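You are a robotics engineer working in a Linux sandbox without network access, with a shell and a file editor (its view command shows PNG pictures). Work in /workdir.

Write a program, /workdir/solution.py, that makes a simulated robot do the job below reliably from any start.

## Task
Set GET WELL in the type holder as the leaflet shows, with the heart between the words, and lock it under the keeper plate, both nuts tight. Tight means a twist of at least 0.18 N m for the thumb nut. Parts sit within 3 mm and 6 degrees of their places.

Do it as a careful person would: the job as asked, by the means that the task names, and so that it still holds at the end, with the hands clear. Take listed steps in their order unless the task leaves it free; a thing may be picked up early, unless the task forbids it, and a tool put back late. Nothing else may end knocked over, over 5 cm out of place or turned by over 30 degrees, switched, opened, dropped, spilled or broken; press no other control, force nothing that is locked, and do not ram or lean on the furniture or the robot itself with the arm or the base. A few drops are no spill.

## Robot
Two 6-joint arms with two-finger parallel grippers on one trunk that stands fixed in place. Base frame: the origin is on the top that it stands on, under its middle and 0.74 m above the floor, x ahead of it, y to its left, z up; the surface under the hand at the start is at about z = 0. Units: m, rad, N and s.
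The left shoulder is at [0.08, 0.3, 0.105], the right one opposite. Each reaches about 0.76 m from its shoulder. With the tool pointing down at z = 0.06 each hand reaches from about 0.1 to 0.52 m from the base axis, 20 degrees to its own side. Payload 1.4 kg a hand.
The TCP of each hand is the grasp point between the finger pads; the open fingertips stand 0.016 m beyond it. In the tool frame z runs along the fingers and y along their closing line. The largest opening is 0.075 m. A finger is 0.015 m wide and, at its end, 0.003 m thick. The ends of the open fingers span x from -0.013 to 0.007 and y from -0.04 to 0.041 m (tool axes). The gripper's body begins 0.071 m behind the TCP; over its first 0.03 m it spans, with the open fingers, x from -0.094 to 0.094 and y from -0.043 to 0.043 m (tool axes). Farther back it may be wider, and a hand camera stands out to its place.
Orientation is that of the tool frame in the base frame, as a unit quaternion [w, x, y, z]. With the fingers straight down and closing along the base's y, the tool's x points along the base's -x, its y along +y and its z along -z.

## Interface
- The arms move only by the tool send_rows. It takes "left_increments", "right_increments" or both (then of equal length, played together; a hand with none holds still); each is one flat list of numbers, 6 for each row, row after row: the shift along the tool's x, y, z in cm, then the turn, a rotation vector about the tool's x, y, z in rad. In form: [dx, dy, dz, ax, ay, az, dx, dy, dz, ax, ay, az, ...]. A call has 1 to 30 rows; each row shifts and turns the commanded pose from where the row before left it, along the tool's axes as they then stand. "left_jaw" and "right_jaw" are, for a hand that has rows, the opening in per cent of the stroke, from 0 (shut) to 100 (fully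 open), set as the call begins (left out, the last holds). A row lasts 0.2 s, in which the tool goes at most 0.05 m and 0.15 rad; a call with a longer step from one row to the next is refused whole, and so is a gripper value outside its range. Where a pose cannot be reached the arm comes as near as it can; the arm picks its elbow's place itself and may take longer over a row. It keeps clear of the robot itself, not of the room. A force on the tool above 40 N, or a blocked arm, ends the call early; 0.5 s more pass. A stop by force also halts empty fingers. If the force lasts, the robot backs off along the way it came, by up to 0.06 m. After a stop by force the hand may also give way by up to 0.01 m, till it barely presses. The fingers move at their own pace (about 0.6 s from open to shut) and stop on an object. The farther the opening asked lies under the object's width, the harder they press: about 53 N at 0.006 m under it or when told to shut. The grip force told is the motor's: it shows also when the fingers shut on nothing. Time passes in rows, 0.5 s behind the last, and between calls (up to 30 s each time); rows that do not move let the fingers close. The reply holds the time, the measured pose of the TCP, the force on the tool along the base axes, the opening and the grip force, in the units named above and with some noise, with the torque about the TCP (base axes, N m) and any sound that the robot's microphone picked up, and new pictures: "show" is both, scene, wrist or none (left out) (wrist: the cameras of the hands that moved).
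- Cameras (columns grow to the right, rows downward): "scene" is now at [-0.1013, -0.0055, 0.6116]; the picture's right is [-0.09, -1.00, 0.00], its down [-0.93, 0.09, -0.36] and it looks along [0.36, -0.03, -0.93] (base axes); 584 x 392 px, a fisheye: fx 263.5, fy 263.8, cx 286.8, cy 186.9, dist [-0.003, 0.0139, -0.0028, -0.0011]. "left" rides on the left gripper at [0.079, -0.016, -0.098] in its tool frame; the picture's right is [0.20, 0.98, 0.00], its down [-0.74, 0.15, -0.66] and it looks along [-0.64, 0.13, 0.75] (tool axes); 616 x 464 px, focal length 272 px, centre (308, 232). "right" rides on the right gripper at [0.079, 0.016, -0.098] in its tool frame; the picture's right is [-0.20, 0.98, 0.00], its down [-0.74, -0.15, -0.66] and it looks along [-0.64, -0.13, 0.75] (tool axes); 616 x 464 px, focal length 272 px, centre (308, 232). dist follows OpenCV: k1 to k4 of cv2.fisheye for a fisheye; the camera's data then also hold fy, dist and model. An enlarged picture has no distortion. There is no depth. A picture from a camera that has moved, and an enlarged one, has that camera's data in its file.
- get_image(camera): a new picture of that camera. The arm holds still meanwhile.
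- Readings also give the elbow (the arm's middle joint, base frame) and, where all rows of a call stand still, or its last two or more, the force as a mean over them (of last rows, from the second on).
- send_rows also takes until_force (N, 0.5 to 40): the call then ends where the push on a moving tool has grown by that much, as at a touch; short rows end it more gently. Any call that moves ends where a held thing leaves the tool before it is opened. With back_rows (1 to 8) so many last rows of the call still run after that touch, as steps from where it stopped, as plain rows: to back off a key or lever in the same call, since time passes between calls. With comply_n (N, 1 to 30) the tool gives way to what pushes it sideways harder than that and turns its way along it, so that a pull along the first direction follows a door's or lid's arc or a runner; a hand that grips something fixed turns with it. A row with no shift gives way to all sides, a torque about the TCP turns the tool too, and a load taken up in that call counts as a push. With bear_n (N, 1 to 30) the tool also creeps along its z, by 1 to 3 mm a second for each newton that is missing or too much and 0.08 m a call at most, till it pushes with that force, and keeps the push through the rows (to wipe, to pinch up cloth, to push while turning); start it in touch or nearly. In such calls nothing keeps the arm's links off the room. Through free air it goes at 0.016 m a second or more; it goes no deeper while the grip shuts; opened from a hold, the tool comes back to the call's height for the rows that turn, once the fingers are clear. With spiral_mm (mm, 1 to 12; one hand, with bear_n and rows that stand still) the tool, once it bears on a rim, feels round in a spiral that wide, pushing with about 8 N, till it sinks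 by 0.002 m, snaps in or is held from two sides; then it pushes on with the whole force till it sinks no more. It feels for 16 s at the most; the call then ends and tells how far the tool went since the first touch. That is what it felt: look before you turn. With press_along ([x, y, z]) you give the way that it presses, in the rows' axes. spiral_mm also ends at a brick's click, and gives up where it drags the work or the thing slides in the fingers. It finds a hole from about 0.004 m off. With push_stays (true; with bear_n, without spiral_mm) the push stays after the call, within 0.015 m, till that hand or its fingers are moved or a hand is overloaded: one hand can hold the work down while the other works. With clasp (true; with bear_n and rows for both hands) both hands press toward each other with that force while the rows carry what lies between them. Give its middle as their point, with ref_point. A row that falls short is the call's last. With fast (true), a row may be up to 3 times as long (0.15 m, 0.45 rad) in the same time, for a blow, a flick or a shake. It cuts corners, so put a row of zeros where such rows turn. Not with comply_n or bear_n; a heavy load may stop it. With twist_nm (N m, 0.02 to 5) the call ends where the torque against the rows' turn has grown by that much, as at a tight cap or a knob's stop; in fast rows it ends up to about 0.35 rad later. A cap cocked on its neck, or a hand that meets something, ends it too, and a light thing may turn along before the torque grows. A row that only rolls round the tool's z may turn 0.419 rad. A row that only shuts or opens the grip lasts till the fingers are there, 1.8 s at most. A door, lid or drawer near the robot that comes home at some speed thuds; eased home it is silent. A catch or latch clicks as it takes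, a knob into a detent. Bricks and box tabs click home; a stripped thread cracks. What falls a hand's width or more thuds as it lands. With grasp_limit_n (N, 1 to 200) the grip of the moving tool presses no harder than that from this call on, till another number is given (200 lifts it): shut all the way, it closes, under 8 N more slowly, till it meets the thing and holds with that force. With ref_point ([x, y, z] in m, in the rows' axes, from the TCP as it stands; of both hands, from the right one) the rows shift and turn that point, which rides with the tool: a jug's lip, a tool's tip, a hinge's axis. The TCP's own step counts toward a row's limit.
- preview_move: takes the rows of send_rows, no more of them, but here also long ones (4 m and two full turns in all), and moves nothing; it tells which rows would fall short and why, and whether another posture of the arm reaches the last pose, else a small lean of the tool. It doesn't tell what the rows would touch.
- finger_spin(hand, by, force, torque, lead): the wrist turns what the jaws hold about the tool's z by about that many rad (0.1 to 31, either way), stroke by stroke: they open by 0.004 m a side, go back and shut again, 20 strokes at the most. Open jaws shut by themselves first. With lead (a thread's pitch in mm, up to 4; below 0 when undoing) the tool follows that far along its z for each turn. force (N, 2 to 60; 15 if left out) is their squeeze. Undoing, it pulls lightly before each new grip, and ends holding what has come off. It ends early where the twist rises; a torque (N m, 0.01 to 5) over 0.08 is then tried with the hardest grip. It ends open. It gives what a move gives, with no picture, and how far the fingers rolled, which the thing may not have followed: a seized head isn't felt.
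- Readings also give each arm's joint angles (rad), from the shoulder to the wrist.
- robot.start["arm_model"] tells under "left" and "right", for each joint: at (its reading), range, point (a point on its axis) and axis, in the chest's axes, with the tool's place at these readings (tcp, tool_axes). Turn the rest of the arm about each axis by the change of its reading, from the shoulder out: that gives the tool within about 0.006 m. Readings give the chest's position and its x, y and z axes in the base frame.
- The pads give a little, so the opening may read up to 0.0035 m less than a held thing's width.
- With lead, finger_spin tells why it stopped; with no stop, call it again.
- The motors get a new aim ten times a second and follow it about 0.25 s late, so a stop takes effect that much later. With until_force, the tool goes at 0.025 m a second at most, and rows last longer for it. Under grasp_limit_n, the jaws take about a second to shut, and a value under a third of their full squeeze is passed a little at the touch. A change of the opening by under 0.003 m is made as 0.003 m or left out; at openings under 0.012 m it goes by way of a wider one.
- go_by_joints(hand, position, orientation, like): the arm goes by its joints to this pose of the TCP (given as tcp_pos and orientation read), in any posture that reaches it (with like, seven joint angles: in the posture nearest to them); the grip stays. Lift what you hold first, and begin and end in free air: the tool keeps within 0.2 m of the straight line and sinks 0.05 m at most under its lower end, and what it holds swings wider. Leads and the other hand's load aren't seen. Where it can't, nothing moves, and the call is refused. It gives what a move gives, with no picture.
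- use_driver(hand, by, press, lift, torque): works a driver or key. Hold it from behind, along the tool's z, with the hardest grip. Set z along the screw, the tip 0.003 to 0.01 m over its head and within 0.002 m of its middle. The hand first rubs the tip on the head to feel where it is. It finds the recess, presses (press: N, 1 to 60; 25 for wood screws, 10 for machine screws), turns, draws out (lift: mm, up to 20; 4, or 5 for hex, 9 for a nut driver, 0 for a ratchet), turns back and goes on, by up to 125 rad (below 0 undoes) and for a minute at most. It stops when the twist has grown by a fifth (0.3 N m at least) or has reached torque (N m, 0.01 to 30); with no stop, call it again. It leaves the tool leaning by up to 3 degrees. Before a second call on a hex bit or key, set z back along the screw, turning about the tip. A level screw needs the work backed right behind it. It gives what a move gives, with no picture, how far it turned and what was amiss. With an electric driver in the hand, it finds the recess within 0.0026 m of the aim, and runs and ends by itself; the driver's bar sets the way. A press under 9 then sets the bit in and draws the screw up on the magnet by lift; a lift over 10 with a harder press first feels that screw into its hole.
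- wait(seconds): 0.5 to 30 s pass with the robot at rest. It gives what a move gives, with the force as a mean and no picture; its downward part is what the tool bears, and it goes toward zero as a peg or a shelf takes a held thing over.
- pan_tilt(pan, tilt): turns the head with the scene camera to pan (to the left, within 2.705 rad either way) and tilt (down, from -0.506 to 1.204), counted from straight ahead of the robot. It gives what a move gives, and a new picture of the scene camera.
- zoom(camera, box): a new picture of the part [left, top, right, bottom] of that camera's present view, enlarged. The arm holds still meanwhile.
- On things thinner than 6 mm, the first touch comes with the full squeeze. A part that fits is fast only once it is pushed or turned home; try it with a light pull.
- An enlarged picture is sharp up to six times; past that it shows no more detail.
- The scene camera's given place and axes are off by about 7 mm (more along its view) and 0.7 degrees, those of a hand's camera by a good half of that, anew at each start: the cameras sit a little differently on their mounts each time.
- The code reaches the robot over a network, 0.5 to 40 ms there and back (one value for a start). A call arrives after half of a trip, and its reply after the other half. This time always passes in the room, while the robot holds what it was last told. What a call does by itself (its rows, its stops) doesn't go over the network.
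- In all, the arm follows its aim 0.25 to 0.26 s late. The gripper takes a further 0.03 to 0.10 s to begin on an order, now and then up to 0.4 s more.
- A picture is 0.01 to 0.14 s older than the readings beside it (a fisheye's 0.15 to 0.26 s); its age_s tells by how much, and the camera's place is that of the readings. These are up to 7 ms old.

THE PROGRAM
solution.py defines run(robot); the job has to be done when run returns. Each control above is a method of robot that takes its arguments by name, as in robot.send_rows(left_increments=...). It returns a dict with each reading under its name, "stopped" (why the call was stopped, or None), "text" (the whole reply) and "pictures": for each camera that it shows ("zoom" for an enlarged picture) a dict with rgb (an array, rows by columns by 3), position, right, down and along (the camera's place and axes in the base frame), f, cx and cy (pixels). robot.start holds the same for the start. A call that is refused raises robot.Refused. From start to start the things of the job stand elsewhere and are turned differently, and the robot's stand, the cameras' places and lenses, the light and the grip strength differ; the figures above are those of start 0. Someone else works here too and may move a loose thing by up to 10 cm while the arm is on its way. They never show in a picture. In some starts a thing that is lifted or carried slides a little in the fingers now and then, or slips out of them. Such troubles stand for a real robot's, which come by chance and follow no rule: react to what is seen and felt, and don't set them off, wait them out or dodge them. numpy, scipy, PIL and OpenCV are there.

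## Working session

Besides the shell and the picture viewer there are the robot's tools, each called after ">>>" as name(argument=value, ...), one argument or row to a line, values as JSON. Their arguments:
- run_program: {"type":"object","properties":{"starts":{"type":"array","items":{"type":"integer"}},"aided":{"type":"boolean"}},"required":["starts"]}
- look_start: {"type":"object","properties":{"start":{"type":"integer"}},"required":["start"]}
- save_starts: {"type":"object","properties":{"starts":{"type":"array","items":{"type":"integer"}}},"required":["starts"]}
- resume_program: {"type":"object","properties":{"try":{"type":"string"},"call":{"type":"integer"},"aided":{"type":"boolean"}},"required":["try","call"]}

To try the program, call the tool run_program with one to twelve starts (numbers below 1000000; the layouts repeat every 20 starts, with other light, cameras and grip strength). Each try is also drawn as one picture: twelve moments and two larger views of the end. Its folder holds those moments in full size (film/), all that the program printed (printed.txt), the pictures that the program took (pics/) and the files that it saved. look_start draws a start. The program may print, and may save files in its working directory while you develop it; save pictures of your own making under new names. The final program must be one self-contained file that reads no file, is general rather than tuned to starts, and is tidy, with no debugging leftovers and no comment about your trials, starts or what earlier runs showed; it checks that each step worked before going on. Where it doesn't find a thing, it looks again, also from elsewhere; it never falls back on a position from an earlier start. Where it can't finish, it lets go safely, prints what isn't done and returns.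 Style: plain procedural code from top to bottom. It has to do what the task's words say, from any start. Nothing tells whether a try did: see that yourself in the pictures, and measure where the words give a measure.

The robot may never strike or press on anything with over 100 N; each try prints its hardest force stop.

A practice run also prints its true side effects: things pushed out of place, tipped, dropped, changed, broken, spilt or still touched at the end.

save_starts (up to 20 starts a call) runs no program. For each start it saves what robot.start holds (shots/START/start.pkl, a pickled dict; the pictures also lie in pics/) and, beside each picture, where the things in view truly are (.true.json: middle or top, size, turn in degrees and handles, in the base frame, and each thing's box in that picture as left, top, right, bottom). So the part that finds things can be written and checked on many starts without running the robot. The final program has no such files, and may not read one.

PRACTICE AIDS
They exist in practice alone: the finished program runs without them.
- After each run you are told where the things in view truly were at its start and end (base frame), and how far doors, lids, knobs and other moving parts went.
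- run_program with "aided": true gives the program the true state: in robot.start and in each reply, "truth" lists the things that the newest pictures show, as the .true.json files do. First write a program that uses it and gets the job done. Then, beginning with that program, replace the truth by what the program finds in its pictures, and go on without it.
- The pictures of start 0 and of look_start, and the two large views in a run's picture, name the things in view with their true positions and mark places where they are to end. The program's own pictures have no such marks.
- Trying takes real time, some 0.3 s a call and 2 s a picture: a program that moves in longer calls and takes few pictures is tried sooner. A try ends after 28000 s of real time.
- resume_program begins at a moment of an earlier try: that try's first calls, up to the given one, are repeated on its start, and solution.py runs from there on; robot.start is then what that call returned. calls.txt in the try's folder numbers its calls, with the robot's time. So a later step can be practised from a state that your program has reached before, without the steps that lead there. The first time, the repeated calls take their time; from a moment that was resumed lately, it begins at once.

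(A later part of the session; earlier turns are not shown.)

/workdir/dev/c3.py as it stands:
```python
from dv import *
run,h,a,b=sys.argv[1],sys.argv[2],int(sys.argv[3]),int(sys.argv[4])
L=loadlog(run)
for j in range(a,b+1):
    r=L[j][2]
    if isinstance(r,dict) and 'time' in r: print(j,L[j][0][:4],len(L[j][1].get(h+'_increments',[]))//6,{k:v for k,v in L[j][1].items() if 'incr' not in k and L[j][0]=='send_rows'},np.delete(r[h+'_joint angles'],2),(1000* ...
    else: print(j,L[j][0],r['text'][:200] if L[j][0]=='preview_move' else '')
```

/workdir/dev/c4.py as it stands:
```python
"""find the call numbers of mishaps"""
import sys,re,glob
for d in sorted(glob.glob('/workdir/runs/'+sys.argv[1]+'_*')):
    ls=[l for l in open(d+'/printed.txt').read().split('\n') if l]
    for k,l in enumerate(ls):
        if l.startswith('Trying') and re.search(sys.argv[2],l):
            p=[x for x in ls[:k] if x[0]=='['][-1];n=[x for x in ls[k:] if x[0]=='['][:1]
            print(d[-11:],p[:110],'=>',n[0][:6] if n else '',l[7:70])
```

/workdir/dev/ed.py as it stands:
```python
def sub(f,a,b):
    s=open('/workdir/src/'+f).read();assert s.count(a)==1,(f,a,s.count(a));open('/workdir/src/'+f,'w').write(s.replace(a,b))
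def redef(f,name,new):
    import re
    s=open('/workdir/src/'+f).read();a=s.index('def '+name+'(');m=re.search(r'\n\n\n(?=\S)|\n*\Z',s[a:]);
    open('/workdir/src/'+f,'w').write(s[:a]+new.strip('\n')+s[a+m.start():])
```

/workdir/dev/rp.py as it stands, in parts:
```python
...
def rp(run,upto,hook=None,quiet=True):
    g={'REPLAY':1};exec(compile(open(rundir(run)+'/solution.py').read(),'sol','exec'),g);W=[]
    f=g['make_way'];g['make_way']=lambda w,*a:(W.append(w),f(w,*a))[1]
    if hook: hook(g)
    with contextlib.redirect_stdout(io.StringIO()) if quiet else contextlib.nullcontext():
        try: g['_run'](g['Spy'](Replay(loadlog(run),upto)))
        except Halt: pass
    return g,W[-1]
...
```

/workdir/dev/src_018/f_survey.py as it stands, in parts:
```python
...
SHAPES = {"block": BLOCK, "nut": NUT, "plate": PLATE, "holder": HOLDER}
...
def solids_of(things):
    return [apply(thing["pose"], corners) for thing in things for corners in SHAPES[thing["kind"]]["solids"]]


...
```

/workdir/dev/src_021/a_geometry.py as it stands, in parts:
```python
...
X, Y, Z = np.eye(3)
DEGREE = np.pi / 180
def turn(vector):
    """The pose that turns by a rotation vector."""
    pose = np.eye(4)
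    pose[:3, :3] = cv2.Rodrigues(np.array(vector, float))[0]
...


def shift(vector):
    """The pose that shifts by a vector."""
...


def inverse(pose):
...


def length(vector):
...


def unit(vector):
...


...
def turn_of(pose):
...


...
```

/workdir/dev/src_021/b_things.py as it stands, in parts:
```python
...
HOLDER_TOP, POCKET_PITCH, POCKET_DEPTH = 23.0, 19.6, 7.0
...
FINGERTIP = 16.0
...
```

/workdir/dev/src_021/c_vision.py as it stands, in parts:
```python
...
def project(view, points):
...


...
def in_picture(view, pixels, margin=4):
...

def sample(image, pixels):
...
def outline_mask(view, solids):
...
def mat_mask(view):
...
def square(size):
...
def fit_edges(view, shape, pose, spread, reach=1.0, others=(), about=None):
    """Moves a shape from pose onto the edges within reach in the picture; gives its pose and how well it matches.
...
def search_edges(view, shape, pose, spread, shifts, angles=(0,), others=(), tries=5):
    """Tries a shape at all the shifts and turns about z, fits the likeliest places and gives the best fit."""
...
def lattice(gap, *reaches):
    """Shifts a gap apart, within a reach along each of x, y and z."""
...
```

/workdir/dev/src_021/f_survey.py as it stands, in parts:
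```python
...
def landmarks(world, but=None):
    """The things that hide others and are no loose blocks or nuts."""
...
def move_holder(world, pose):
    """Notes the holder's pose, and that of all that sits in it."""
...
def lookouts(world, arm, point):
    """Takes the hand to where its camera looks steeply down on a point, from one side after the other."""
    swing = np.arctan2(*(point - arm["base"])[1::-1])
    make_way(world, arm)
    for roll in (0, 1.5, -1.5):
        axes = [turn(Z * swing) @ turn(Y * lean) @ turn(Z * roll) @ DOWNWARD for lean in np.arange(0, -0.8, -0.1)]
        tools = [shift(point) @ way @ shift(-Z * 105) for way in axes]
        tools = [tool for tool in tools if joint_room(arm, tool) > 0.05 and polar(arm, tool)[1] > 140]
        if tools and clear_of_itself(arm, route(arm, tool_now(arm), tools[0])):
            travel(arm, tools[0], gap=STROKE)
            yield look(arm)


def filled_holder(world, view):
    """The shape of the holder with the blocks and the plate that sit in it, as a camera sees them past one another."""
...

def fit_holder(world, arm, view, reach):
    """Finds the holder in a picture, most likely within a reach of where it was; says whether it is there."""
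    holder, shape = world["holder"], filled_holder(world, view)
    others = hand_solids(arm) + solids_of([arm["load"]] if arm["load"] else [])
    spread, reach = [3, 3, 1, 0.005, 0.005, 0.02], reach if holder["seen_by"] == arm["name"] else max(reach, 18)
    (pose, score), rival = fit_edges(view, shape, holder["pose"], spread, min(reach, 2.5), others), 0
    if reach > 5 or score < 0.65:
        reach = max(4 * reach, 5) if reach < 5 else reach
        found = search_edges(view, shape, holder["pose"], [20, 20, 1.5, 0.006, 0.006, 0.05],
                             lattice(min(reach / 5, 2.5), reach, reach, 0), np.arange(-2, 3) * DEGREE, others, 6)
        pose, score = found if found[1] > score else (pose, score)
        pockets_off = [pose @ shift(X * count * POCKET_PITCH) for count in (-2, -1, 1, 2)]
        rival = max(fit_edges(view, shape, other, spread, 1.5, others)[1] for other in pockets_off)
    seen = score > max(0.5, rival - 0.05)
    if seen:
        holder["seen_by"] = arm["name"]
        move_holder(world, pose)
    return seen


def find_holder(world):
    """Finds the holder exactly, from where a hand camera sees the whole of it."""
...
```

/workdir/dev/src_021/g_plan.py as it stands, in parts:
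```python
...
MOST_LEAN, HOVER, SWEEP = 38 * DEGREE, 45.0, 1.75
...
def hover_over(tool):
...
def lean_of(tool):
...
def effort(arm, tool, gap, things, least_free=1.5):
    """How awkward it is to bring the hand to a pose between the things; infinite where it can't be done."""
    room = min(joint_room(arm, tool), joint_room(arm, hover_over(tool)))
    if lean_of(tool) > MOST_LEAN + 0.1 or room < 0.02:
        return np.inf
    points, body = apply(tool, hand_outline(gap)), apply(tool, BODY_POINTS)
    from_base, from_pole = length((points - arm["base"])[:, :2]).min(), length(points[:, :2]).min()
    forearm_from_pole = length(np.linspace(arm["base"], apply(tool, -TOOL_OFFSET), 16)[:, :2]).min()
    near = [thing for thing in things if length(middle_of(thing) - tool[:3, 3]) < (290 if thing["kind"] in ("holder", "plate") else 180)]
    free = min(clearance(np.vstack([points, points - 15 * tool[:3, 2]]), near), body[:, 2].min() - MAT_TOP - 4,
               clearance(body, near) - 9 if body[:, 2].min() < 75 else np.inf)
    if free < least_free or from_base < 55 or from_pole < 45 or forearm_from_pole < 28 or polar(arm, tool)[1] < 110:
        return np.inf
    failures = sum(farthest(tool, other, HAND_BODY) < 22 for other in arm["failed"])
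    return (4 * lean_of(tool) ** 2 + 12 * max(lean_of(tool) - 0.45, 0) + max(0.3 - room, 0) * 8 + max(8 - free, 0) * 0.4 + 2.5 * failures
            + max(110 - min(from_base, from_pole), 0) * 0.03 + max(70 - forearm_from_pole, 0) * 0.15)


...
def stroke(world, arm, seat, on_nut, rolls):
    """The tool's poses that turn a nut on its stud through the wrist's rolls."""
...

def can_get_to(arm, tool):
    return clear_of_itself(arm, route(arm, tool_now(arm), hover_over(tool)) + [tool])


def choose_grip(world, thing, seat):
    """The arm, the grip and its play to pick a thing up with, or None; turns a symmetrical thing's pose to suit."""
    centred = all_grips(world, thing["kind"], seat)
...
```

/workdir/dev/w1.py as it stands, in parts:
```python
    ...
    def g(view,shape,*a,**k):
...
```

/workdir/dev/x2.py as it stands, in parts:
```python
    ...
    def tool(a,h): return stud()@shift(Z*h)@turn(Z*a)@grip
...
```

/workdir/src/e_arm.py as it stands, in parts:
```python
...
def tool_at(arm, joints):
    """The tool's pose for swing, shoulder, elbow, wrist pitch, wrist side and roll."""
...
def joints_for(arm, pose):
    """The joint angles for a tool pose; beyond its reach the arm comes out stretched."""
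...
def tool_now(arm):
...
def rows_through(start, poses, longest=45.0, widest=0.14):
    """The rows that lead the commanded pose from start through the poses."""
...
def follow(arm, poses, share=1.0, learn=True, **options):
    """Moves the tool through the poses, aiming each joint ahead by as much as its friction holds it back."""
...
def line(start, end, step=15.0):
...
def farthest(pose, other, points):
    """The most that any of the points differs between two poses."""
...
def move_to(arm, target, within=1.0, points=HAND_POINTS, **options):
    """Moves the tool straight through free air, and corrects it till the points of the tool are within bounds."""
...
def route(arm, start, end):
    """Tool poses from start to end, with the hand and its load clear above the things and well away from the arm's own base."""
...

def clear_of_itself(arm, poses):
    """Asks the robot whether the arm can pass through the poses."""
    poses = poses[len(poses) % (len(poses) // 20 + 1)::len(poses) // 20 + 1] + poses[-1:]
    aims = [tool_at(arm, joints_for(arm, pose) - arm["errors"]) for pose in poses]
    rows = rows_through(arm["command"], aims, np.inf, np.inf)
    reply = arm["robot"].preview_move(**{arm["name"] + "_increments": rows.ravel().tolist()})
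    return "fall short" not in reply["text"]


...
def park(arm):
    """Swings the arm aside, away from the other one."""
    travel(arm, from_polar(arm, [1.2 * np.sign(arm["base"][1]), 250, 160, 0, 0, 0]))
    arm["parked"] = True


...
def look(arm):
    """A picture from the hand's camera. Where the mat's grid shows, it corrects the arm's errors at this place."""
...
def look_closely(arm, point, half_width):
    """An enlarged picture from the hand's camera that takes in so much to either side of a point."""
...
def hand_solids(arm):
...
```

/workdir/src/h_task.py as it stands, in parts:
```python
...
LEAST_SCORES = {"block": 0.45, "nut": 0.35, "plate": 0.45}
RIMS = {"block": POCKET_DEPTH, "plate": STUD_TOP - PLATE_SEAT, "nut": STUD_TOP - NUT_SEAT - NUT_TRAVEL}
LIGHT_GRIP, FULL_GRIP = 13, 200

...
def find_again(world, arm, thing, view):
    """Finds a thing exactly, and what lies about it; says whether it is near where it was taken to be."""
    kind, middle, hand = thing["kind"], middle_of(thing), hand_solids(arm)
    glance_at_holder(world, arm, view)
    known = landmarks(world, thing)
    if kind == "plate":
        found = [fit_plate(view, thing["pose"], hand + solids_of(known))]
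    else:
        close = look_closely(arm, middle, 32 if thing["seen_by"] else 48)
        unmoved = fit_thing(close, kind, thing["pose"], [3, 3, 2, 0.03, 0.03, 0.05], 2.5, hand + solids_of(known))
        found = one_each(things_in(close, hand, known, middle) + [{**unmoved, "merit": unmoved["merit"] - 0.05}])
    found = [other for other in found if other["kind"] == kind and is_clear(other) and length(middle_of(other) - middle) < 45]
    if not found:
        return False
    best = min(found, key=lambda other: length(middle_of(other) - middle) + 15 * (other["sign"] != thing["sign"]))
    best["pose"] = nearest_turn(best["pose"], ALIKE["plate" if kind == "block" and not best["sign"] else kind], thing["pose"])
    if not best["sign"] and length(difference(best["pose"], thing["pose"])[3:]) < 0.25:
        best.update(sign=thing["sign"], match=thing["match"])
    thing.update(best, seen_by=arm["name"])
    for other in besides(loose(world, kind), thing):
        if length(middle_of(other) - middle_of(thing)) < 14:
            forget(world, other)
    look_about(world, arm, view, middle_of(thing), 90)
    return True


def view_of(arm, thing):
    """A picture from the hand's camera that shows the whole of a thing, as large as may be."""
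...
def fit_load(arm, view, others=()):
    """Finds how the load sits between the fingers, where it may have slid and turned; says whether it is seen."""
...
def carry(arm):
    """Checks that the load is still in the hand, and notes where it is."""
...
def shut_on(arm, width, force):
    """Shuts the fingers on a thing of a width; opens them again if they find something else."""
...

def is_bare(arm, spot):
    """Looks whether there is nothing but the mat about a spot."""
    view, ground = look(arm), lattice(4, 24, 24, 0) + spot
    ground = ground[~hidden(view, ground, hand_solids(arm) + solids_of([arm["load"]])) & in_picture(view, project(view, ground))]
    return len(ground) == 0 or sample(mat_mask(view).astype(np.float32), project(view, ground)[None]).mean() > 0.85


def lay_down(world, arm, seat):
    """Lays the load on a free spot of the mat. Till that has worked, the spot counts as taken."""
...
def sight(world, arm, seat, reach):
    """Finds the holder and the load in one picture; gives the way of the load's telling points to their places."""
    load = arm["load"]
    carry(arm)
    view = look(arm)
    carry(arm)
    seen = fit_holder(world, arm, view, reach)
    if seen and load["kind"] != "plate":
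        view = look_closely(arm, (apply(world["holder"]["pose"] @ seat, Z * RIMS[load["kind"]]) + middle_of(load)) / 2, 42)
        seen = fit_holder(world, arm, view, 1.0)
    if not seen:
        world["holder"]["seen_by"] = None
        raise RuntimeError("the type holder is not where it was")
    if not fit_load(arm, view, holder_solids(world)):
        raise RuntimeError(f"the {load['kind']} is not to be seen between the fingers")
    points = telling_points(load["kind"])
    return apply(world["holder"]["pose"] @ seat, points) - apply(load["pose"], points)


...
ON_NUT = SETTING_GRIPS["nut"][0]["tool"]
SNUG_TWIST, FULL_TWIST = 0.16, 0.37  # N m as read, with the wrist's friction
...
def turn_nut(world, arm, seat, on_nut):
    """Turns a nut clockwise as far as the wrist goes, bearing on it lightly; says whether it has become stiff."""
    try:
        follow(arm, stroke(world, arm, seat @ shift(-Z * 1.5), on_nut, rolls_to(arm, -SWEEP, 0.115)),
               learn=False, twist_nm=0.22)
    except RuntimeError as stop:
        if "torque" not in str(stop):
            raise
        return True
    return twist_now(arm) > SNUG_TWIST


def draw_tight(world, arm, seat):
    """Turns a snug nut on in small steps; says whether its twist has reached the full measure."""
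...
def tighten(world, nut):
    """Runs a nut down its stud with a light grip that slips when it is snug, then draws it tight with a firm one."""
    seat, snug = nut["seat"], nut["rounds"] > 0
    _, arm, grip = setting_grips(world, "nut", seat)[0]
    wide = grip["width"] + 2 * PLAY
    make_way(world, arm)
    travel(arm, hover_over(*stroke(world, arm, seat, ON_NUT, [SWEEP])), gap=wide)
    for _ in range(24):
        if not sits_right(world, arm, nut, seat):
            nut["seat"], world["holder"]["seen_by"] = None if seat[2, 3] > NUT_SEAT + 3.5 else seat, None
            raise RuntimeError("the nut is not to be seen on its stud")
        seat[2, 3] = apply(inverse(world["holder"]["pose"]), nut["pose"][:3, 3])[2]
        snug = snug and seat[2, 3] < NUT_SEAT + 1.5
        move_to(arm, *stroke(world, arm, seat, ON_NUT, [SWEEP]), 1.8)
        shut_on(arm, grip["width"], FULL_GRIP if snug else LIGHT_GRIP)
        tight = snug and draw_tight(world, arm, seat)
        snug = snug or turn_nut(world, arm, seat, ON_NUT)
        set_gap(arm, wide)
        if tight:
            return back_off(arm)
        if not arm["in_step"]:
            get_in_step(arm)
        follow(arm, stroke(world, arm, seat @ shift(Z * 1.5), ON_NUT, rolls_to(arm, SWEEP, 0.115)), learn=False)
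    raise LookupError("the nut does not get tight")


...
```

View /tmp/b.png

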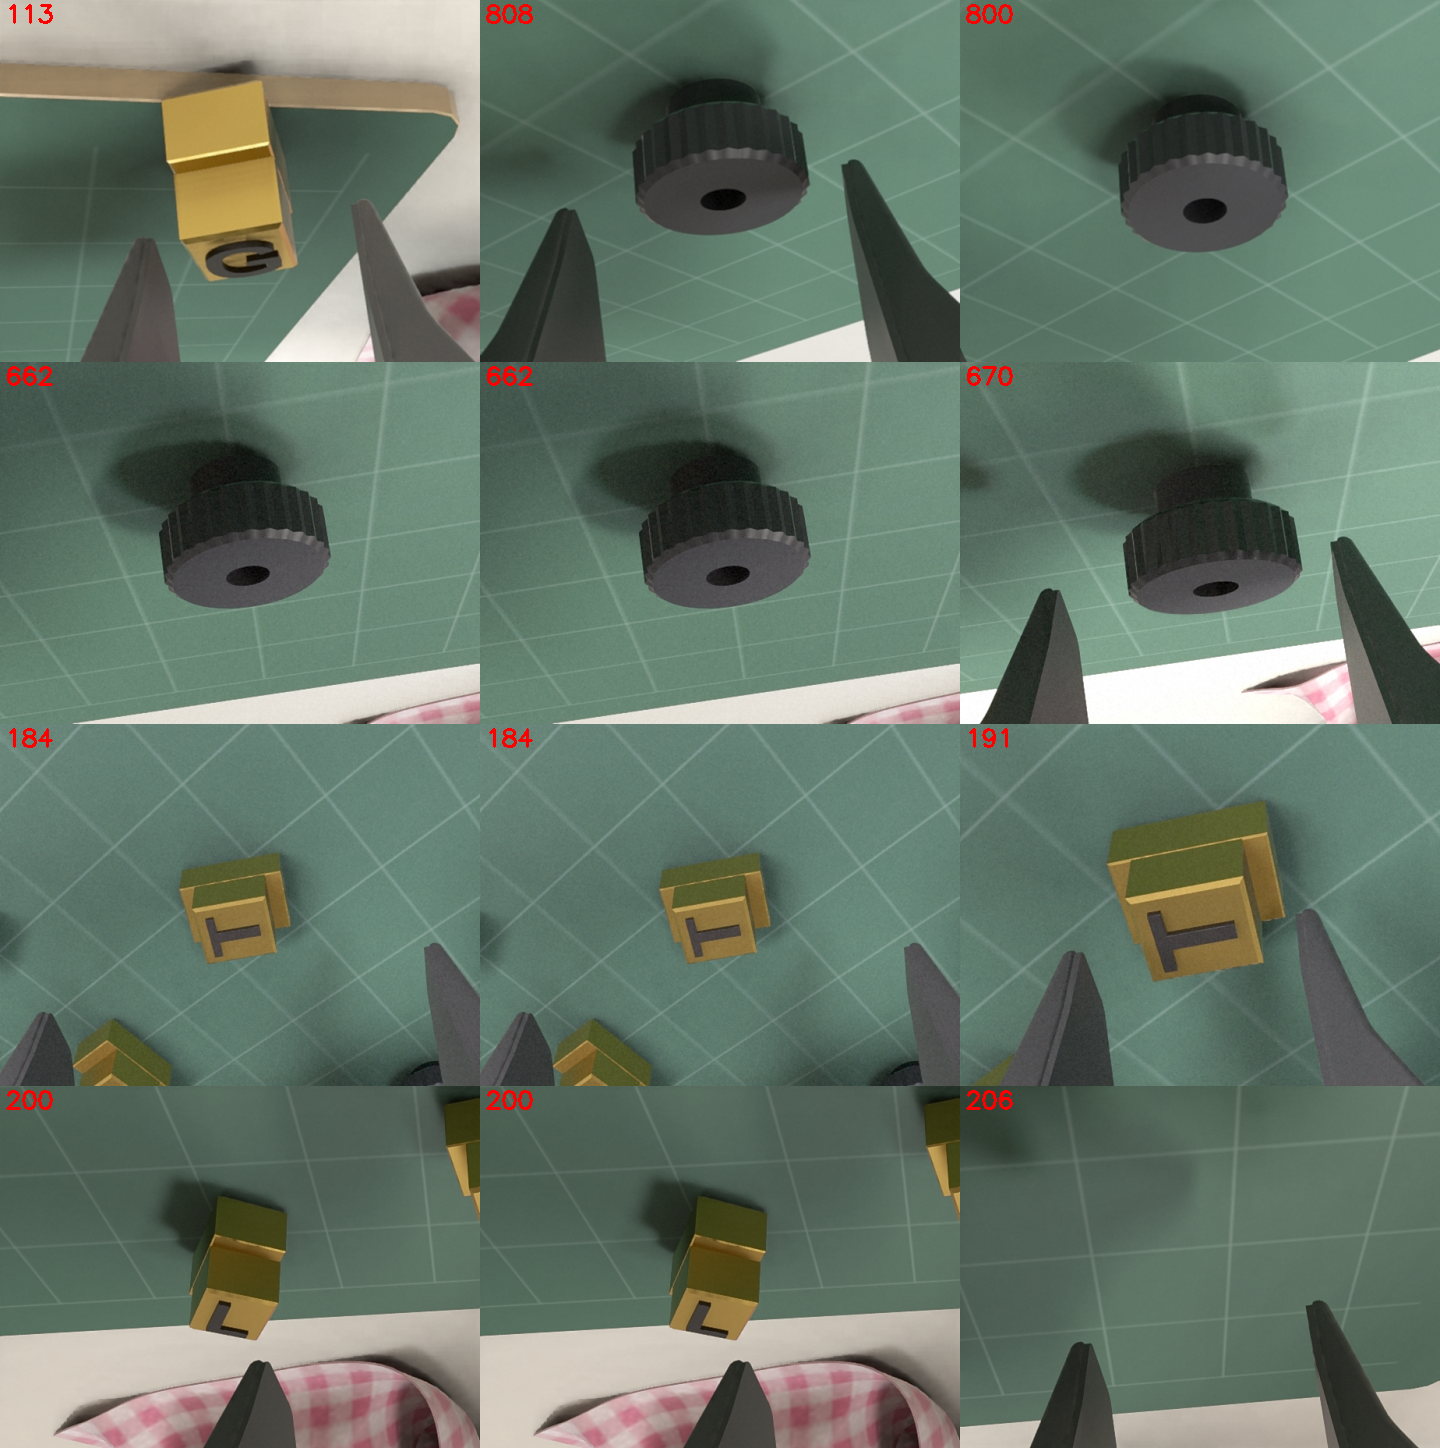

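```bash
cd /workdir/dev; cat > d3.py <<'E'
from rp import *
run,upto=sys.argv[1],int(sys.argv[2])
def hook(g):
    f=g['fit_edges']
    def h(view,shape,pose,spread,reach=1.0,others=(),about=None):
        r=f(view,shape,pose,spread,reach,others,about)
        if len(g['LOG'])-1==upto and about is None:
            for lat in (lattice(2,10,10,0),lattice(2,10,10,2)):
                s=search_edges(view,shape,pose,spread,lat,others=others)
                print(round(r[1],2),g['dd'](r[0],pose),'search',round(s[1],2),g['dd'](s[0],pose),file=sys.stderr)
            s=search_edges(view,shape,pose,np.array(spread)*[3,3,1,1,1,1],lattice(2,10,10,0),others=others);print('  wide',round(s[1],2),g['dd'](s[0],pose),file=sys.stderr)
        return r
    g['fit_edges']=h
rp(run,upto,hook)
E
python d3.py 021_start45 191 & python d3.py 021_start28 113; wait; python c3.py 021_start45 right 182 193 | cut -c1-200
```

```text
182 send 25 {'right_jaw': 100.0} [0.866 0.565 1.253 1.271 1.522 1.304] [290.2  48.4  87.9] 0.075 0.0 [0.5, 1.0, 0.5] [0.01, 0.0, 0.0]  
183 get_image 
184 zoom 
185 send 4 {'right_jaw': 42.666666666666664} [0.857 0.565 1.332 1.203 1.515 1.309] [290.4  44.5  68.6] 0.0316 0.1 [-0.6, -0.1, -0.3] [-0.04, -0.01, 0.01]  
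186 send 3 {} [0.855 0.552 1.328 1.206 1.518 1.311] [291.4  44.8  74.6] 0.0316 0.0 [-0.2, -0.5, -1.0] [0.0, 0.0, 0.02]  
187 send 3 {} [0.848 0.553 1.332 1.199 1.518 1.312] [294.9  43.6  73. ] 0.0316 0.0 [-2.3, -1.1, -0.2] [0.0, -0.02, -0.01]  
188 send 3 {} [0.853 0.559 1.328 1.199 1.515 1.311] [292.5  45.7  72. ] 0.0316 0.0 [-0.9, -1.5, 0.5] [0.02, -0.01, -0.03]  
189 send 4 {} [0.85  0.571 1.356 1.166 1.517 1.312] [294.7  44.5  60. ] 0.0316 0.1 [0.5, 0.0, 0.9] [0.02, 0.02, 0.01]  
190 send 3 {} [0.855 0.576 1.361 1.162 1.518 1.312] [292.6  45.   56.9] 0.0316 0.0 [0.2, -0.8, 1.4] [0.0, 0.01, 0.01]  
191 zoom 
192 send 4 {'right_jaw': 55.46666666666667} [0.853 0.576 1.361 1.162 1.518 1.312] [292.6  45.   56.8] 0.0416 0.0 [0.2, 0.1, 0.7] [-0.02, 0.04, 0.0]  
193 send 5 {} [0.85  0.567 1.208 1.328 1.518 1.311] [293.1  43.2  98.6] 0.0416 0.1 [-0.1, 0.4, -0.7] [-0.01, -0.02, 0.02]  0.34 [-0.8  0.2 -0.1 -0.4  0.5  1.1] search 0.82 [-2.7  1.5 -0.4  0.   0.2  0.5]
0.34 [-0.8  0.2 -0.1 -0.4  0.5  1.1] search 0.83 [-2.6  1.4 -0.5 -0.   0.3  0.5]
  wide 0.81 [-2.7  1.6 -0.2  0.1  0.2  0.5]
0.42 [ 0.6 -0.6  0.5 -0.2  0.1 -1.2] search 0.49 [ 0.4 -1.3  0.7 -1.4  0.1 -0.4]
0.42 [ 0.6 -0.6  0.5 -0.2  0.1 -1.2] search 0.72 [ 1.9 -0.8 -0.   0.4  0.4  0.1]
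  wide 0.51 [ 0.4 -1.3  0.7 -1.5 -0.  -0.1]
```

```bash
cd /workdir/dev; cat > /tmp/p1.py <<'E'
import sys; sys.path.insert(0,'/workdir/dev')
from ed import *
# 1 holder seen by the other arm
redef('f_survey.py','fit_holder','''
def fit_holder(world, arm, view, reach):
    """Finds the holder in a picture, most likely within a reach of where it was; says whether it is there."""
    holder, shape = world["holder"], filled_holder(world, view)
    others = hand_solids(arm) + solids_of([thing for thing in world["things"] if thing["taken"] and thing["seat"] is None])
    spread, reach = [3, 3, 1, 0.005, 0.005, 0.02], reach if holder["seen_by"] == arm["name"] else 40
    (pose, score), rival = fit_edges(view, shape, holder["pose"], spread, min(reach, 2.5), others), 0
    if reach > 5 or score < 0.65:
        reach = max(4 * reach, 5) if reach < 5 else reach
        angles = np.arange(-5, 6) if reach > 20 else np.arange(-2, 3)
        found = search_edges(view, shape, holder["pose"], [20, 20, 1.5, 0.006, 0.006, 0.05],
                             lattice(min(reach / 5, 2.5), reach, reach, 0), angles * DEGREE, others, 6)
        pose, score = found if found[1] > score else (pose, score)
        pockets_off = [pose @ shift(X * count * POCKET_PITCH) for count in (-2, -1, 1, 2)]
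        rival = max(fit_edges(view, shape, other, spread, 1.5, others)[1] for other in pockets_off)
    seen = score > max(0.5, rival - 0.05)
    if seen:
        holder["seen_by"] = arm["name"]
        move_holder(world, pose)
    return seen
''')
sub('h_task.py','close = look_closely(arm, middle, 32 if thing["seen_by"] else 48)','close = look_closely(arm, middle, 32 if thing["seen_by"] == arm["name"] else 48)')
# park
sub('e_arm.py','[1.2 * np.sign(arm["base"][1]), 250, 160, 0, 0, 0]','[1.2 * np.sign(arm["base"][1]), 240, 150, -0.1, 0, 0]')
# margin from the robot's own body
redef('e_arm.py','clear_of_itself','''
def clear_of_itself(arm, target, further=()):
    """Asks the robot whether the arm can travel to a pose, and from there through further ones."""
    way = route(arm, tool_now(arm), target)
    poses = way[::-len(way) // 20][::-1] + list(further)
    aims = [tool_at(arm, joints_for(arm, pose) - arm["errors"]) for pose in poses]
    rows = rows_through(arm["command"], aims, np.inf, np.inf)
    reply = arm["robot"].preview_move(**{arm["name"] + "_increments": rows.ravel().tolist()})
    return "fall short" not in reply["text"]
''')
sub('f_survey.py','clear_of_itself(arm, route(arm, tool_now(arm), tools[0]))','clear_of_itself(arm, tools[0])')
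redef('g_plan.py','can_get_to','''
def can_get_to(arm, tool):
    """Whether the arm gets to a pose by way of the hover over it, with a margin toward its own base."""
    inward = shift(10 * unit((arm["base"] - tool[:3, 3]) * [1, 1, 0]))
    return clear_of_itself(arm, hover_over(tool), [inward @ hover_over(tool), inward @ tool, tool])
''')
# stretched arm
sub('g_plan.py','''    return (4 * lean_of(tool) ** 2 + 12 * max(lean_of(tool) - 0.45, 0) + max(0.3 - room, 0) * 8 + max(8 - free, 0) * 0.4 + 2.5 * failures
            + max(110 - min(from_base, from_pole), 0) * 0.03 + max(70 - forearm_from_pole, 0) * 0.15)''',
'''    shortfalls = [lean_of(tool) - 0.45, 0.3 - room, 1.3 - joints_for(arm, tool)[2], 8 - free,
                  110 - min(from_base, from_pole), 70 - forearm_from_pole]
    return 4 * lean_of(tool) ** 2 + 2.5 * failures + np.maximum(shortfalls, 0) @ [12, 8, 25, 0.4, 0.03, 0.15]''')
# finding the thing under the hand
redef('h_task.py','pick_up','''
def find_under_hand(world, arm, thing):
    """Finds a thing anew when the fingers are about it; gives how far it is from where it was taken to be."""
    kind, before, view = thing["kind"], thing["pose"], view_of(arm, thing)
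    spread = [3, 3, 1.5, 0.015, 0.015, 1e-3 if kind == "nut" else 0.04]
    others = hand_solids(arm) + solids_of(landmarks(world, thing))
    fits = [fit_edges(view, SHAPES[kind], before, spread, 2.5, others)]
    if fits[0][1] < 0.7:
        fits.append(search_edges(view, SHAPES[kind], before, spread, lattice(2, 10, 10, 2), others=others))
    pose, score = max(fits, key=lambda fit: fit[1])
    if score < LEAST_SCORES[kind]:
        raise RuntimeError(f"the {kind} is no longer under the hand")
    thing["pose"] = pose
    return length((pose - before)[:3, 3])


def pick_up(world, arm, thing, grip, play):
    """Takes hold of a thing from the hover above it, and lifts it. Till that has worked, the grip counts as failed."""
    arm["failed"].append(thing["pose"] @ grip["tool"])
    move_to(arm, hover_over(thing["pose"] @ grip["tool"]) @ shift(Z * 15), 2.0, gap=grip["width"] + 2 * play)
    for _ in range(3):
        move_to(arm, thing["pose"] @ grip["tool"] @ shift(-Z * 14), 1.5)
        if find_under_hand(world, arm, thing) < play / 2:
            break
    move_to(arm, thing["pose"] @ grip["tool"], 1.0)
    find_under_hand(world, arm, thing)
    if farthest(tool_now(arm), thing["pose"] @ grip["tool"], Z[None] * FINGERTIP) > 1.5:
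        move_to(arm, thing["pose"] @ grip["tool"], 1.0)
    off = inverse(grip["tool"]) @ inverse(thing["pose"]) @ tool_now(arm)
    held = inverse(grip["tool"] @ shift(off[:3, 3] * [1, 0, 1]) @ turn(turn_of(off) * Y))
    shut_on(arm, grip["width"], FULL_GRIP)
    arm["failed"].pop()
    arm["load"] = thing
    thing.update(held=held, width=grip["width"], grip=grip, score=1.0, seen_held=False, taken=True, misses=0, looks=0, rounds=0)
    follow(arm, line(tool_now(arm), shift(Z * 35) @ tool_now(arm) @ shift(-Z * 5)))
    carry(arm)
    fit_load(arm, view_of(arm, thing))
''')
redef('h_task.py','is_bare','''
def is_bare(arm, spot):
    """Looks whether there is nothing but the mat about a spot, as far as the hand and its load let it be seen."""
    view = look(arm)
    covered = cv2.dilate(outline_mask(view, hand_solids(arm) + solids_of([arm["load"]])).astype(np.uint8), square(15))
    pixels = project(view, lattice(4, 24, 24, 0) + spot)
    return (sample((~mat_mask(view) & (covered == 0)).astype(np.float32), pixels[None]) * in_picture(view, pixels)).mean() < 0.08
''')
# nuts
sub('h_task.py','LIGHT_GRIP, FULL_GRIP = 13, 200','LIGHT_GRIP, FULL_GRIP = 28, 200')
sub('h_task.py','learn=False, twist_nm=0.22)','learn=False, twist_nm=SNUG_TWIST)')
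sub('h_task.py','''        move_to(arm, *stroke(world, arm, seat, ON_NUT, [SWEEP]), 1.8)
        shut_on(arm, grip["width"], FULL_GRIP if snug else LIGHT_GRIP)
        tight = snug and draw_tight(world, arm, seat)
        snug = snug or turn_nut(world, arm, seat, ON_NUT)
''','''        start = stroke(world, arm, seat, ON_NUT, [SWEEP])[0]
        if tool_now(arm)[2, 3] > start[2, 3] + 20:
            move_to(arm, shift(Z * 14) @ start, 2.0)
        move_to(arm, start, 1.8)
        shut_on(arm, grip["width"], FULL_GRIP if snug else LIGHT_GRIP)
        tight = snug and draw_tight(world, arm, seat)
        snug = snug or turn_nut(world, arm, seat, ON_NUT)
''')
E
python /tmp/p1.py; cd ..; ./build.sh dev/w1.py; cd dev; cat c1.py; cat a24.py
```

```text
2123 solution.py
"""replay a run with its own code; at each fit_holder compare with the new code's"""
from rp import *
import copy
run=sys.argv[1];upto=int(sys.argv[2]);out=[]
new_fit=fit_holder
def hook(g):
    old=g['fit_holder']
    def f(w,a,v,reach):
        th=[dict(t) for t in w['things']];w2={**w,'things':th,'holder':[t for t in th if t['kind']=='holder'][0]}
        sc=[];fe=globals()['fit_edges']
        n=new_fit(w2,a,v,reach);r=old(w,a,v,reach)
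        p1,p2=w['holder']['pose'],w2['holder']['pose']
        at=apply(inverse(p1),g['tool_now'](a)[:3,3]);at=np.r_[np.clip(at[0],-104,104),0,0]
        sh=filled_holder(w2,v);oth=hand_solids(a)+solids_of([a['load']] if a['load'] else [])
        out.append((len(g['LOG'])-1,len(seated(w)),reach,r,n,*((apply(p2,at)-apply(p1,at))@p1[:3,:3]),fit_edges(v,sh,p2,[.1]*3+[.001]*3,.3,oth)[1]))
        return r
    g['fit_holder']=f
rp(run,upto,hook)
o=np.array(out,float);np.save('/tmp/c1_%s.npy'%run,o)
for r in o:
    if abs(r[5:8]).max()>.75 or r[8]<.62 or r[3]!=r[4]: print(r.round(2))
for k in range(12):
    m=(o[:,1]==k)&(o[:,2]==1)
    if m.any(): print(k,m.sum(),np.median(o[m,5:8],0).round(2),np.median(abs(o[m,5:8]),0).round(2),o[m,8].min().round(2),o[m,8].mean().round(2))
from dv import *
import time
def fake_world(s):
    st=pickle.load(open(f'/workdir/shots/{s}/start.pkl','rb'))
    class R: start=st
    w={'robot':R,'arms':{n:make_arm(R,n) for n in ('left','right')},'things':[],'fallen':None}
    for t in truth0(s):
        n=t['name'];c=1e3*np.array(t['centre']);y=(t.get('yaw') or 0)*DEGREE
        if 'block' in n: p=standing(*c[:2],c[2]-12.5,y);k='block';sg=n.split()[-2].upper() if 'letter' in n else 'heart'
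        elif 'nut' in n: p=standing(*c[:2],6,y);k='nut';sg=None
        elif n=='keeper plate': p=standing(*c[:2],15,y);k='plate';sg=None
        elif 'holder' in n: p=standing(*c[:2],23,y);k='holder';sg=None
        else: continue
        if (t.get('tilt') or 0)>80: p=standing(*c[:2],8,y)@turn(Y*np.pi/2)@shift(-Z*12);sg=None
        w['things'].append({**make_thing(k,p),'sign':sg,'match':1,'seen_by':'right','merit':2,'taken':sg is None})
    w['holder']=loose(w,'holder')[0];pl=loose(w,'plate')[0]['pose'][:3,3]
    w['spots']=[np.array([x,y,6.]) for x in np.arange(pl[0]-235+42,520,16) for y in np.arange(pl[1]-348,pl[1]+348,16)]
    return w
import dv;dv.clear_of_itself=lambda a,p:True;dv.make_way=lambda w,a=None:None
def deliver(w,t,sign,seat):
    kind=t['kind'];o=''
    for k in range(6):
        way=choose_grip(w,t,seat if t['sign']==sign else None)
        if way is None: return o+' NOGRIP'
        arm,g,play=way;st=any(g is x for x in SETTING_GRIPS[kind]);o+='%s%d/%d%s'%(arm['name'][0],g['width'],lean_of(t['pose']@g['tool'])/DEGREE,'c' if play<PLAY else '')
        if st: return o
        arm['load']=t;t.update(held=inverse(g['tool']),width=g['width'])
        try: p=choose_spot(w,arm,seat)
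        except RuntimeError: return o+' NOSPOT'
        finally: arm['load']=None
        _,laid,rest=laying(kind,t['held']);t['pose']=p@inverse(laid)@rest
        if tilt_of(t['pose'])<.3: t['sign']=sign
        o+='>(%d,%d,t%d>%d)'%(*p[:2,3],tilt_of(p)/DEGREE,tilt_of(t['pose'])/DEGREE)
    return o+' LOOP'
if __name__=='__main__':
  for s in range(20):
    w=fake_world(s);out=[];t0=time.time()
    for name,kind,sign,seat,r in steps():
        if sitting(w,kind,seat): continue
        c=candidates(w,kind,sign,seat)
        if not c: continue
        t=c[0];o=str(sign or kind)+':'+deliver(w,t,sign,seat)
        o+=' T'+setting_grips(w,kind,seat)[0][1]['name'][0] if kind=='nut' else '';t['seat']=seat;t['pose']=w['holder']['pose']@seat;out.append(o)
    print(s,' '.join(out).replace(',t0>0',''),'%.0fs'%(time.time()-t0),flush=True)
```

```bash
cd /workdir/dev; sed -i 's/dv.clear_of_itself=lambda a,p:True/dv.clear_of_itself=lambda *a:True/' a24.py; (timeout 560 python a24.py > /tmp/a24.txt 2>&1 &) ; python c4.py 021 'not where' | head -3; timeout 500 python c1.py 021_start43 720 | tail -32
```

```text
021_start43 [563]  picked 11 gap 27.2 held off [-0.5 -0.1  0.4] [ 0.1 -0.3 -0. ] True n0.79 n0.60 n0.80 => [565]  the left nut again, as the type holder is not where it was.
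021_start43 [580] shift [ 8.55  4.94 -0.  ] => [585]  the left nut again, as the type holder is not where it was.
021_start43 [600] shift [ 8.23  5.22 -0.  ] => [604]  the left nut again, as the type holder is not where it was.
[280.     2.     1.     1.     1.     1.18  -0.01   0.03   0.77]
[545.     8.     2.5    1.     1.     0.02   0.02   0.05   0.56]
[565.     9.     8.     0.     1.     3.26 -24.22  -1.23   0.82]
[585.     9.     8.     0.     1.     3.27 -25.51  -0.47   0.81]
[604.     9.     8.     0.     1.     3.18 -25.05  -0.65   0.79]
[632.     9.     3.     1.     1.     0.7  -33.69  -1.93   0.8 ]
[649.     9.     8.     0.     0.     0.     0.     0.     0.15]
[668.     9.     8.     0.     1.     3.22 -25.    -0.93   0.75]
[688.     9.     8.     0.     1.     3.05 -24.28  -0.78   0.72]
0 7 [0. 0. 0.] [0. 0. 0.] 0.81 0.86
1 4 [0. 0. 0.] [0. 0. 0.] 0.78 0.84
2 4 [0. 0. 0.] [0. 0. 0.] 0.77 0.81
3 5 [0. 0. 0.] [0. 0. 0.] 0.74 0.85
4 5 [0. 0. 0.] [0. 0. 0.] 0.76 0.84
5 4 [0. 0. 0.] [0. 0. 0.] 0.73 0.76
6 4 [0. 0. 0.] [0. 0. 0.] 0.77 0.81
7 4 [0. 0. 0.] [0. 0. 0.] 0.73 0.79
8 8 [0. 0. 0.] [0. 0. 0.] 0.74 0.77
```

```bash
sleep 200; cat /tmp/a24.txt | cut -c1-330
```

```text
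0 G:l18/12>(232,1)r18/0 E:r18/18>(232,-94)r18/0 T:r16/23>(232,-30)r18/0 W:r18/11>(392,-318)r18/0 E:r18/18>(312,-430)r18/0 L:r18/0 L:l16/0>(232,1)r18/0 plate:r40/0 nut:l28/0 Tr nut:r28/0 Tr 6s
1 G:l16/0>(225,2)r18/0 E:l18/11>(225,2)r18/0 T:l18/6>(225,2)r18/0 W:r18/18>(369,-317)r18/0 E:r18/6>(337,-461)r18/0 L:r18/12 L:r18/24>(225,-141)r18/0 plate:r40/0 nut:l28/0 Tr nut:r28/0 Tr 6s
2 G:r18/12 E:r16/30>(232,-28)r18/0 T:l18/0>(232,100)r18/11 heart:r18/0>(328,-412)r18/0 W:r18/36>(376,-252)r18/0 E:r16/11>(264,-236)r18/0 L:r18/0 L:l18/6>(232,-28)r18/0 plate:r40/0 nut:l28/0 Tl nut:r28/0 Tr 7s
3 G:l16/18>(232,2)r18/0 E:l18/6>(232,1)r18/0 T:l16/6>(232,1)r18/0 W:r18/11 E:r18/0 L:r18/0 L:r18/11 plate:r40/0 nut:l28/0 Tr nut:r28/0 Tr 6s
4 G:l16/0>(232,1)r18/0 E:l18/11>(232,-30)r18/0 T:r18/29>(344,-398)r18/0 W:r18/0 E:r18/0 L:l18/29>(232,-46)r18/0 plate:r40/0 nut:l28/0 Tr nut:r28/0 Tr 5s
5 G:r18/11>(232,-82)r18/0 E:r18/0 T:l18/11>(312,-50)r18/0 heart:r18/18>(328,-498)r18/0 W:r18/0 E:r18/0 L:r18/0 L:r18/12 plate:r40/0 nut:r28/27>(280,-50)r28/0 Tr nut:r28/0 Tr 4s
6 G:r18/0 E:r18/11 T:r18/12 W:r18/0 L:r18/29>(232,-50)r18/0 L:r18/0 plate:r40/0 nut:r28/0 Tr nut:r28/27>(232,-50)r28/0 Tr 2s
7 G:l16/0>(229,-4)r18/0 E:r18/11>(229,-20)r18/0 T:l18/0>(229,-3)r18/0 heart:r18/0 W:r18/0 E:r18/0 L:l18/0>(229,-4)r18/0 plate:r40/0 nut:l28/0 Tr nut:r28/0 Tr 6s
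8 G:r26/23>(227,-139,t28>0)r18/0 E:r18/6>(328,-478)r18/0 T:r18/0 W:r18/11 L:r18/11 plate:r40/0 nut:l28/9>(232,2)r28/0 Tr nut:r28/0 Tr 3s
9 G:l18/11>(215,-1)r18/0 E:r18/0 T:l16/0>(215,-1)r18/0 heart:r18/0 W:r16/23>(375,-209)r18/0 E:l16/0>(215,79)r18/11 L:l18/6>(215,-1)r18/0 L:r18/0>(279,-369)r18/0 plate:r40/14 nut:r28/0 Tr nut:l28/0 Tl 8s
10 G:r18/0 E:r18/11 T:r18/11 W:r18/11 E:l16/6>(244,-9)r18/0 L:r18/0 L:l18/0>(212,6)r18/0 plate:r40/0 nut:l28/0 Tr nut:r28/0 Tr 3s
11 G:r18/12 E:r18/11 T:r18/0 heart:r16/0>(232,-450)r18/0 W:r18/11 L:r18/0 L:r16/0>(232,-66)r18/0 plate:r40/0 nut:r28/27>(280,-50)r28/0 Tr nut:r28/0 Tr 3s
12 G:r18/11 E:r16/23>(310,-116)r18/0 T:r18/0 heart:r18/0 W:r18/11 E:r18/0 L:r18/0 L:r18/0 plate:r40/0 nut:r28/0 Tr 2s
13 G:l18/0>(264,84)r18/11 E:l18/6>(232,3)r18/11 T:r18/24>(232,-28)r18/0 heart:r18/0 W:r18/0 L:r18/29>(280,-364)r18/0 L:l18/0>(232,3)r18/0 plate:r40/0 nut:l28/0 Tl nut:r28/0 Tr 7s
14 G:r18/29>(211,-55)r18/0 E:r16/30>(211,-55)r18/0 T:l16/0>(211,9)r18/0 heart:r18/0 W:r18/0 E:r18/0 L:r18/0 L:r18/0 plate:r40/0 nut:l28/0 Tr nut:r28/0 Tr 3s
15 G:r18/6>(214,-15)r18/0 E:r16/24>(214,-15)r18/0 T:r16/30>(214,-16)r18/0 heart:r18/0 W:r18/18>(358,-288)r18/0 E:r18/0 L:l16/12>(214,-31)r18/0 L:r18/0 plate:r40/0 nut:l28/0 Tr nut:r28/0 Tr 5s
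16 G:l18/18>(232,1)r18/0 E:l16/0>(232,1)r18/0 T:r18/29>(344,-254)r18/0 heart:r18/12>(344,-414)r18/0 W:r18/0 L:r18/6>(232,-62)r18/0 L:r18/6>(344,-446)r18/0 plate:r40/0 nut:r28/0 Tr nut:l28/9>(232,2)r28/0 Tr 8s
17 G:r18/11>(232,-94)r18/0 E:l18/18>(232,1)r18/0 T:r18/11 heart:r16/0>(232,-446)r18/0 W:r18/12 E:l16/41>(231,-157,t3>0)r18/0 L:r18/0 L:r18/0 plate:r40/0 nut:l28/0 Tr nut:r28/0 Tr 4s
18 G:l18/0>(230,39)r18/11 E:l16/0>(230,39)r18/11 T:l18/0>(230,39)r18/11 heart:r16/0>(262,-217)r18/0 W:r18/12>(390,-233)r18/0 L:r18/0 L:l18/6>(230,6)r18/0 plate:r40/14 nut:l28/0 Tl nut:r28/0 Tr 9s
19 G:l18/0>(248,98)r18/11 E:l18/11>(232,-30)r18/0 T:l18/24>(232,-94)r18/0 W:r18/11>(376,-350)r18/0 E:r18/0 L:r18/0 L:l18/6>(232,-30)r18/0 plate:r40/0 nut:l28/0 Tr nut:r28/0 Tr 7s
```

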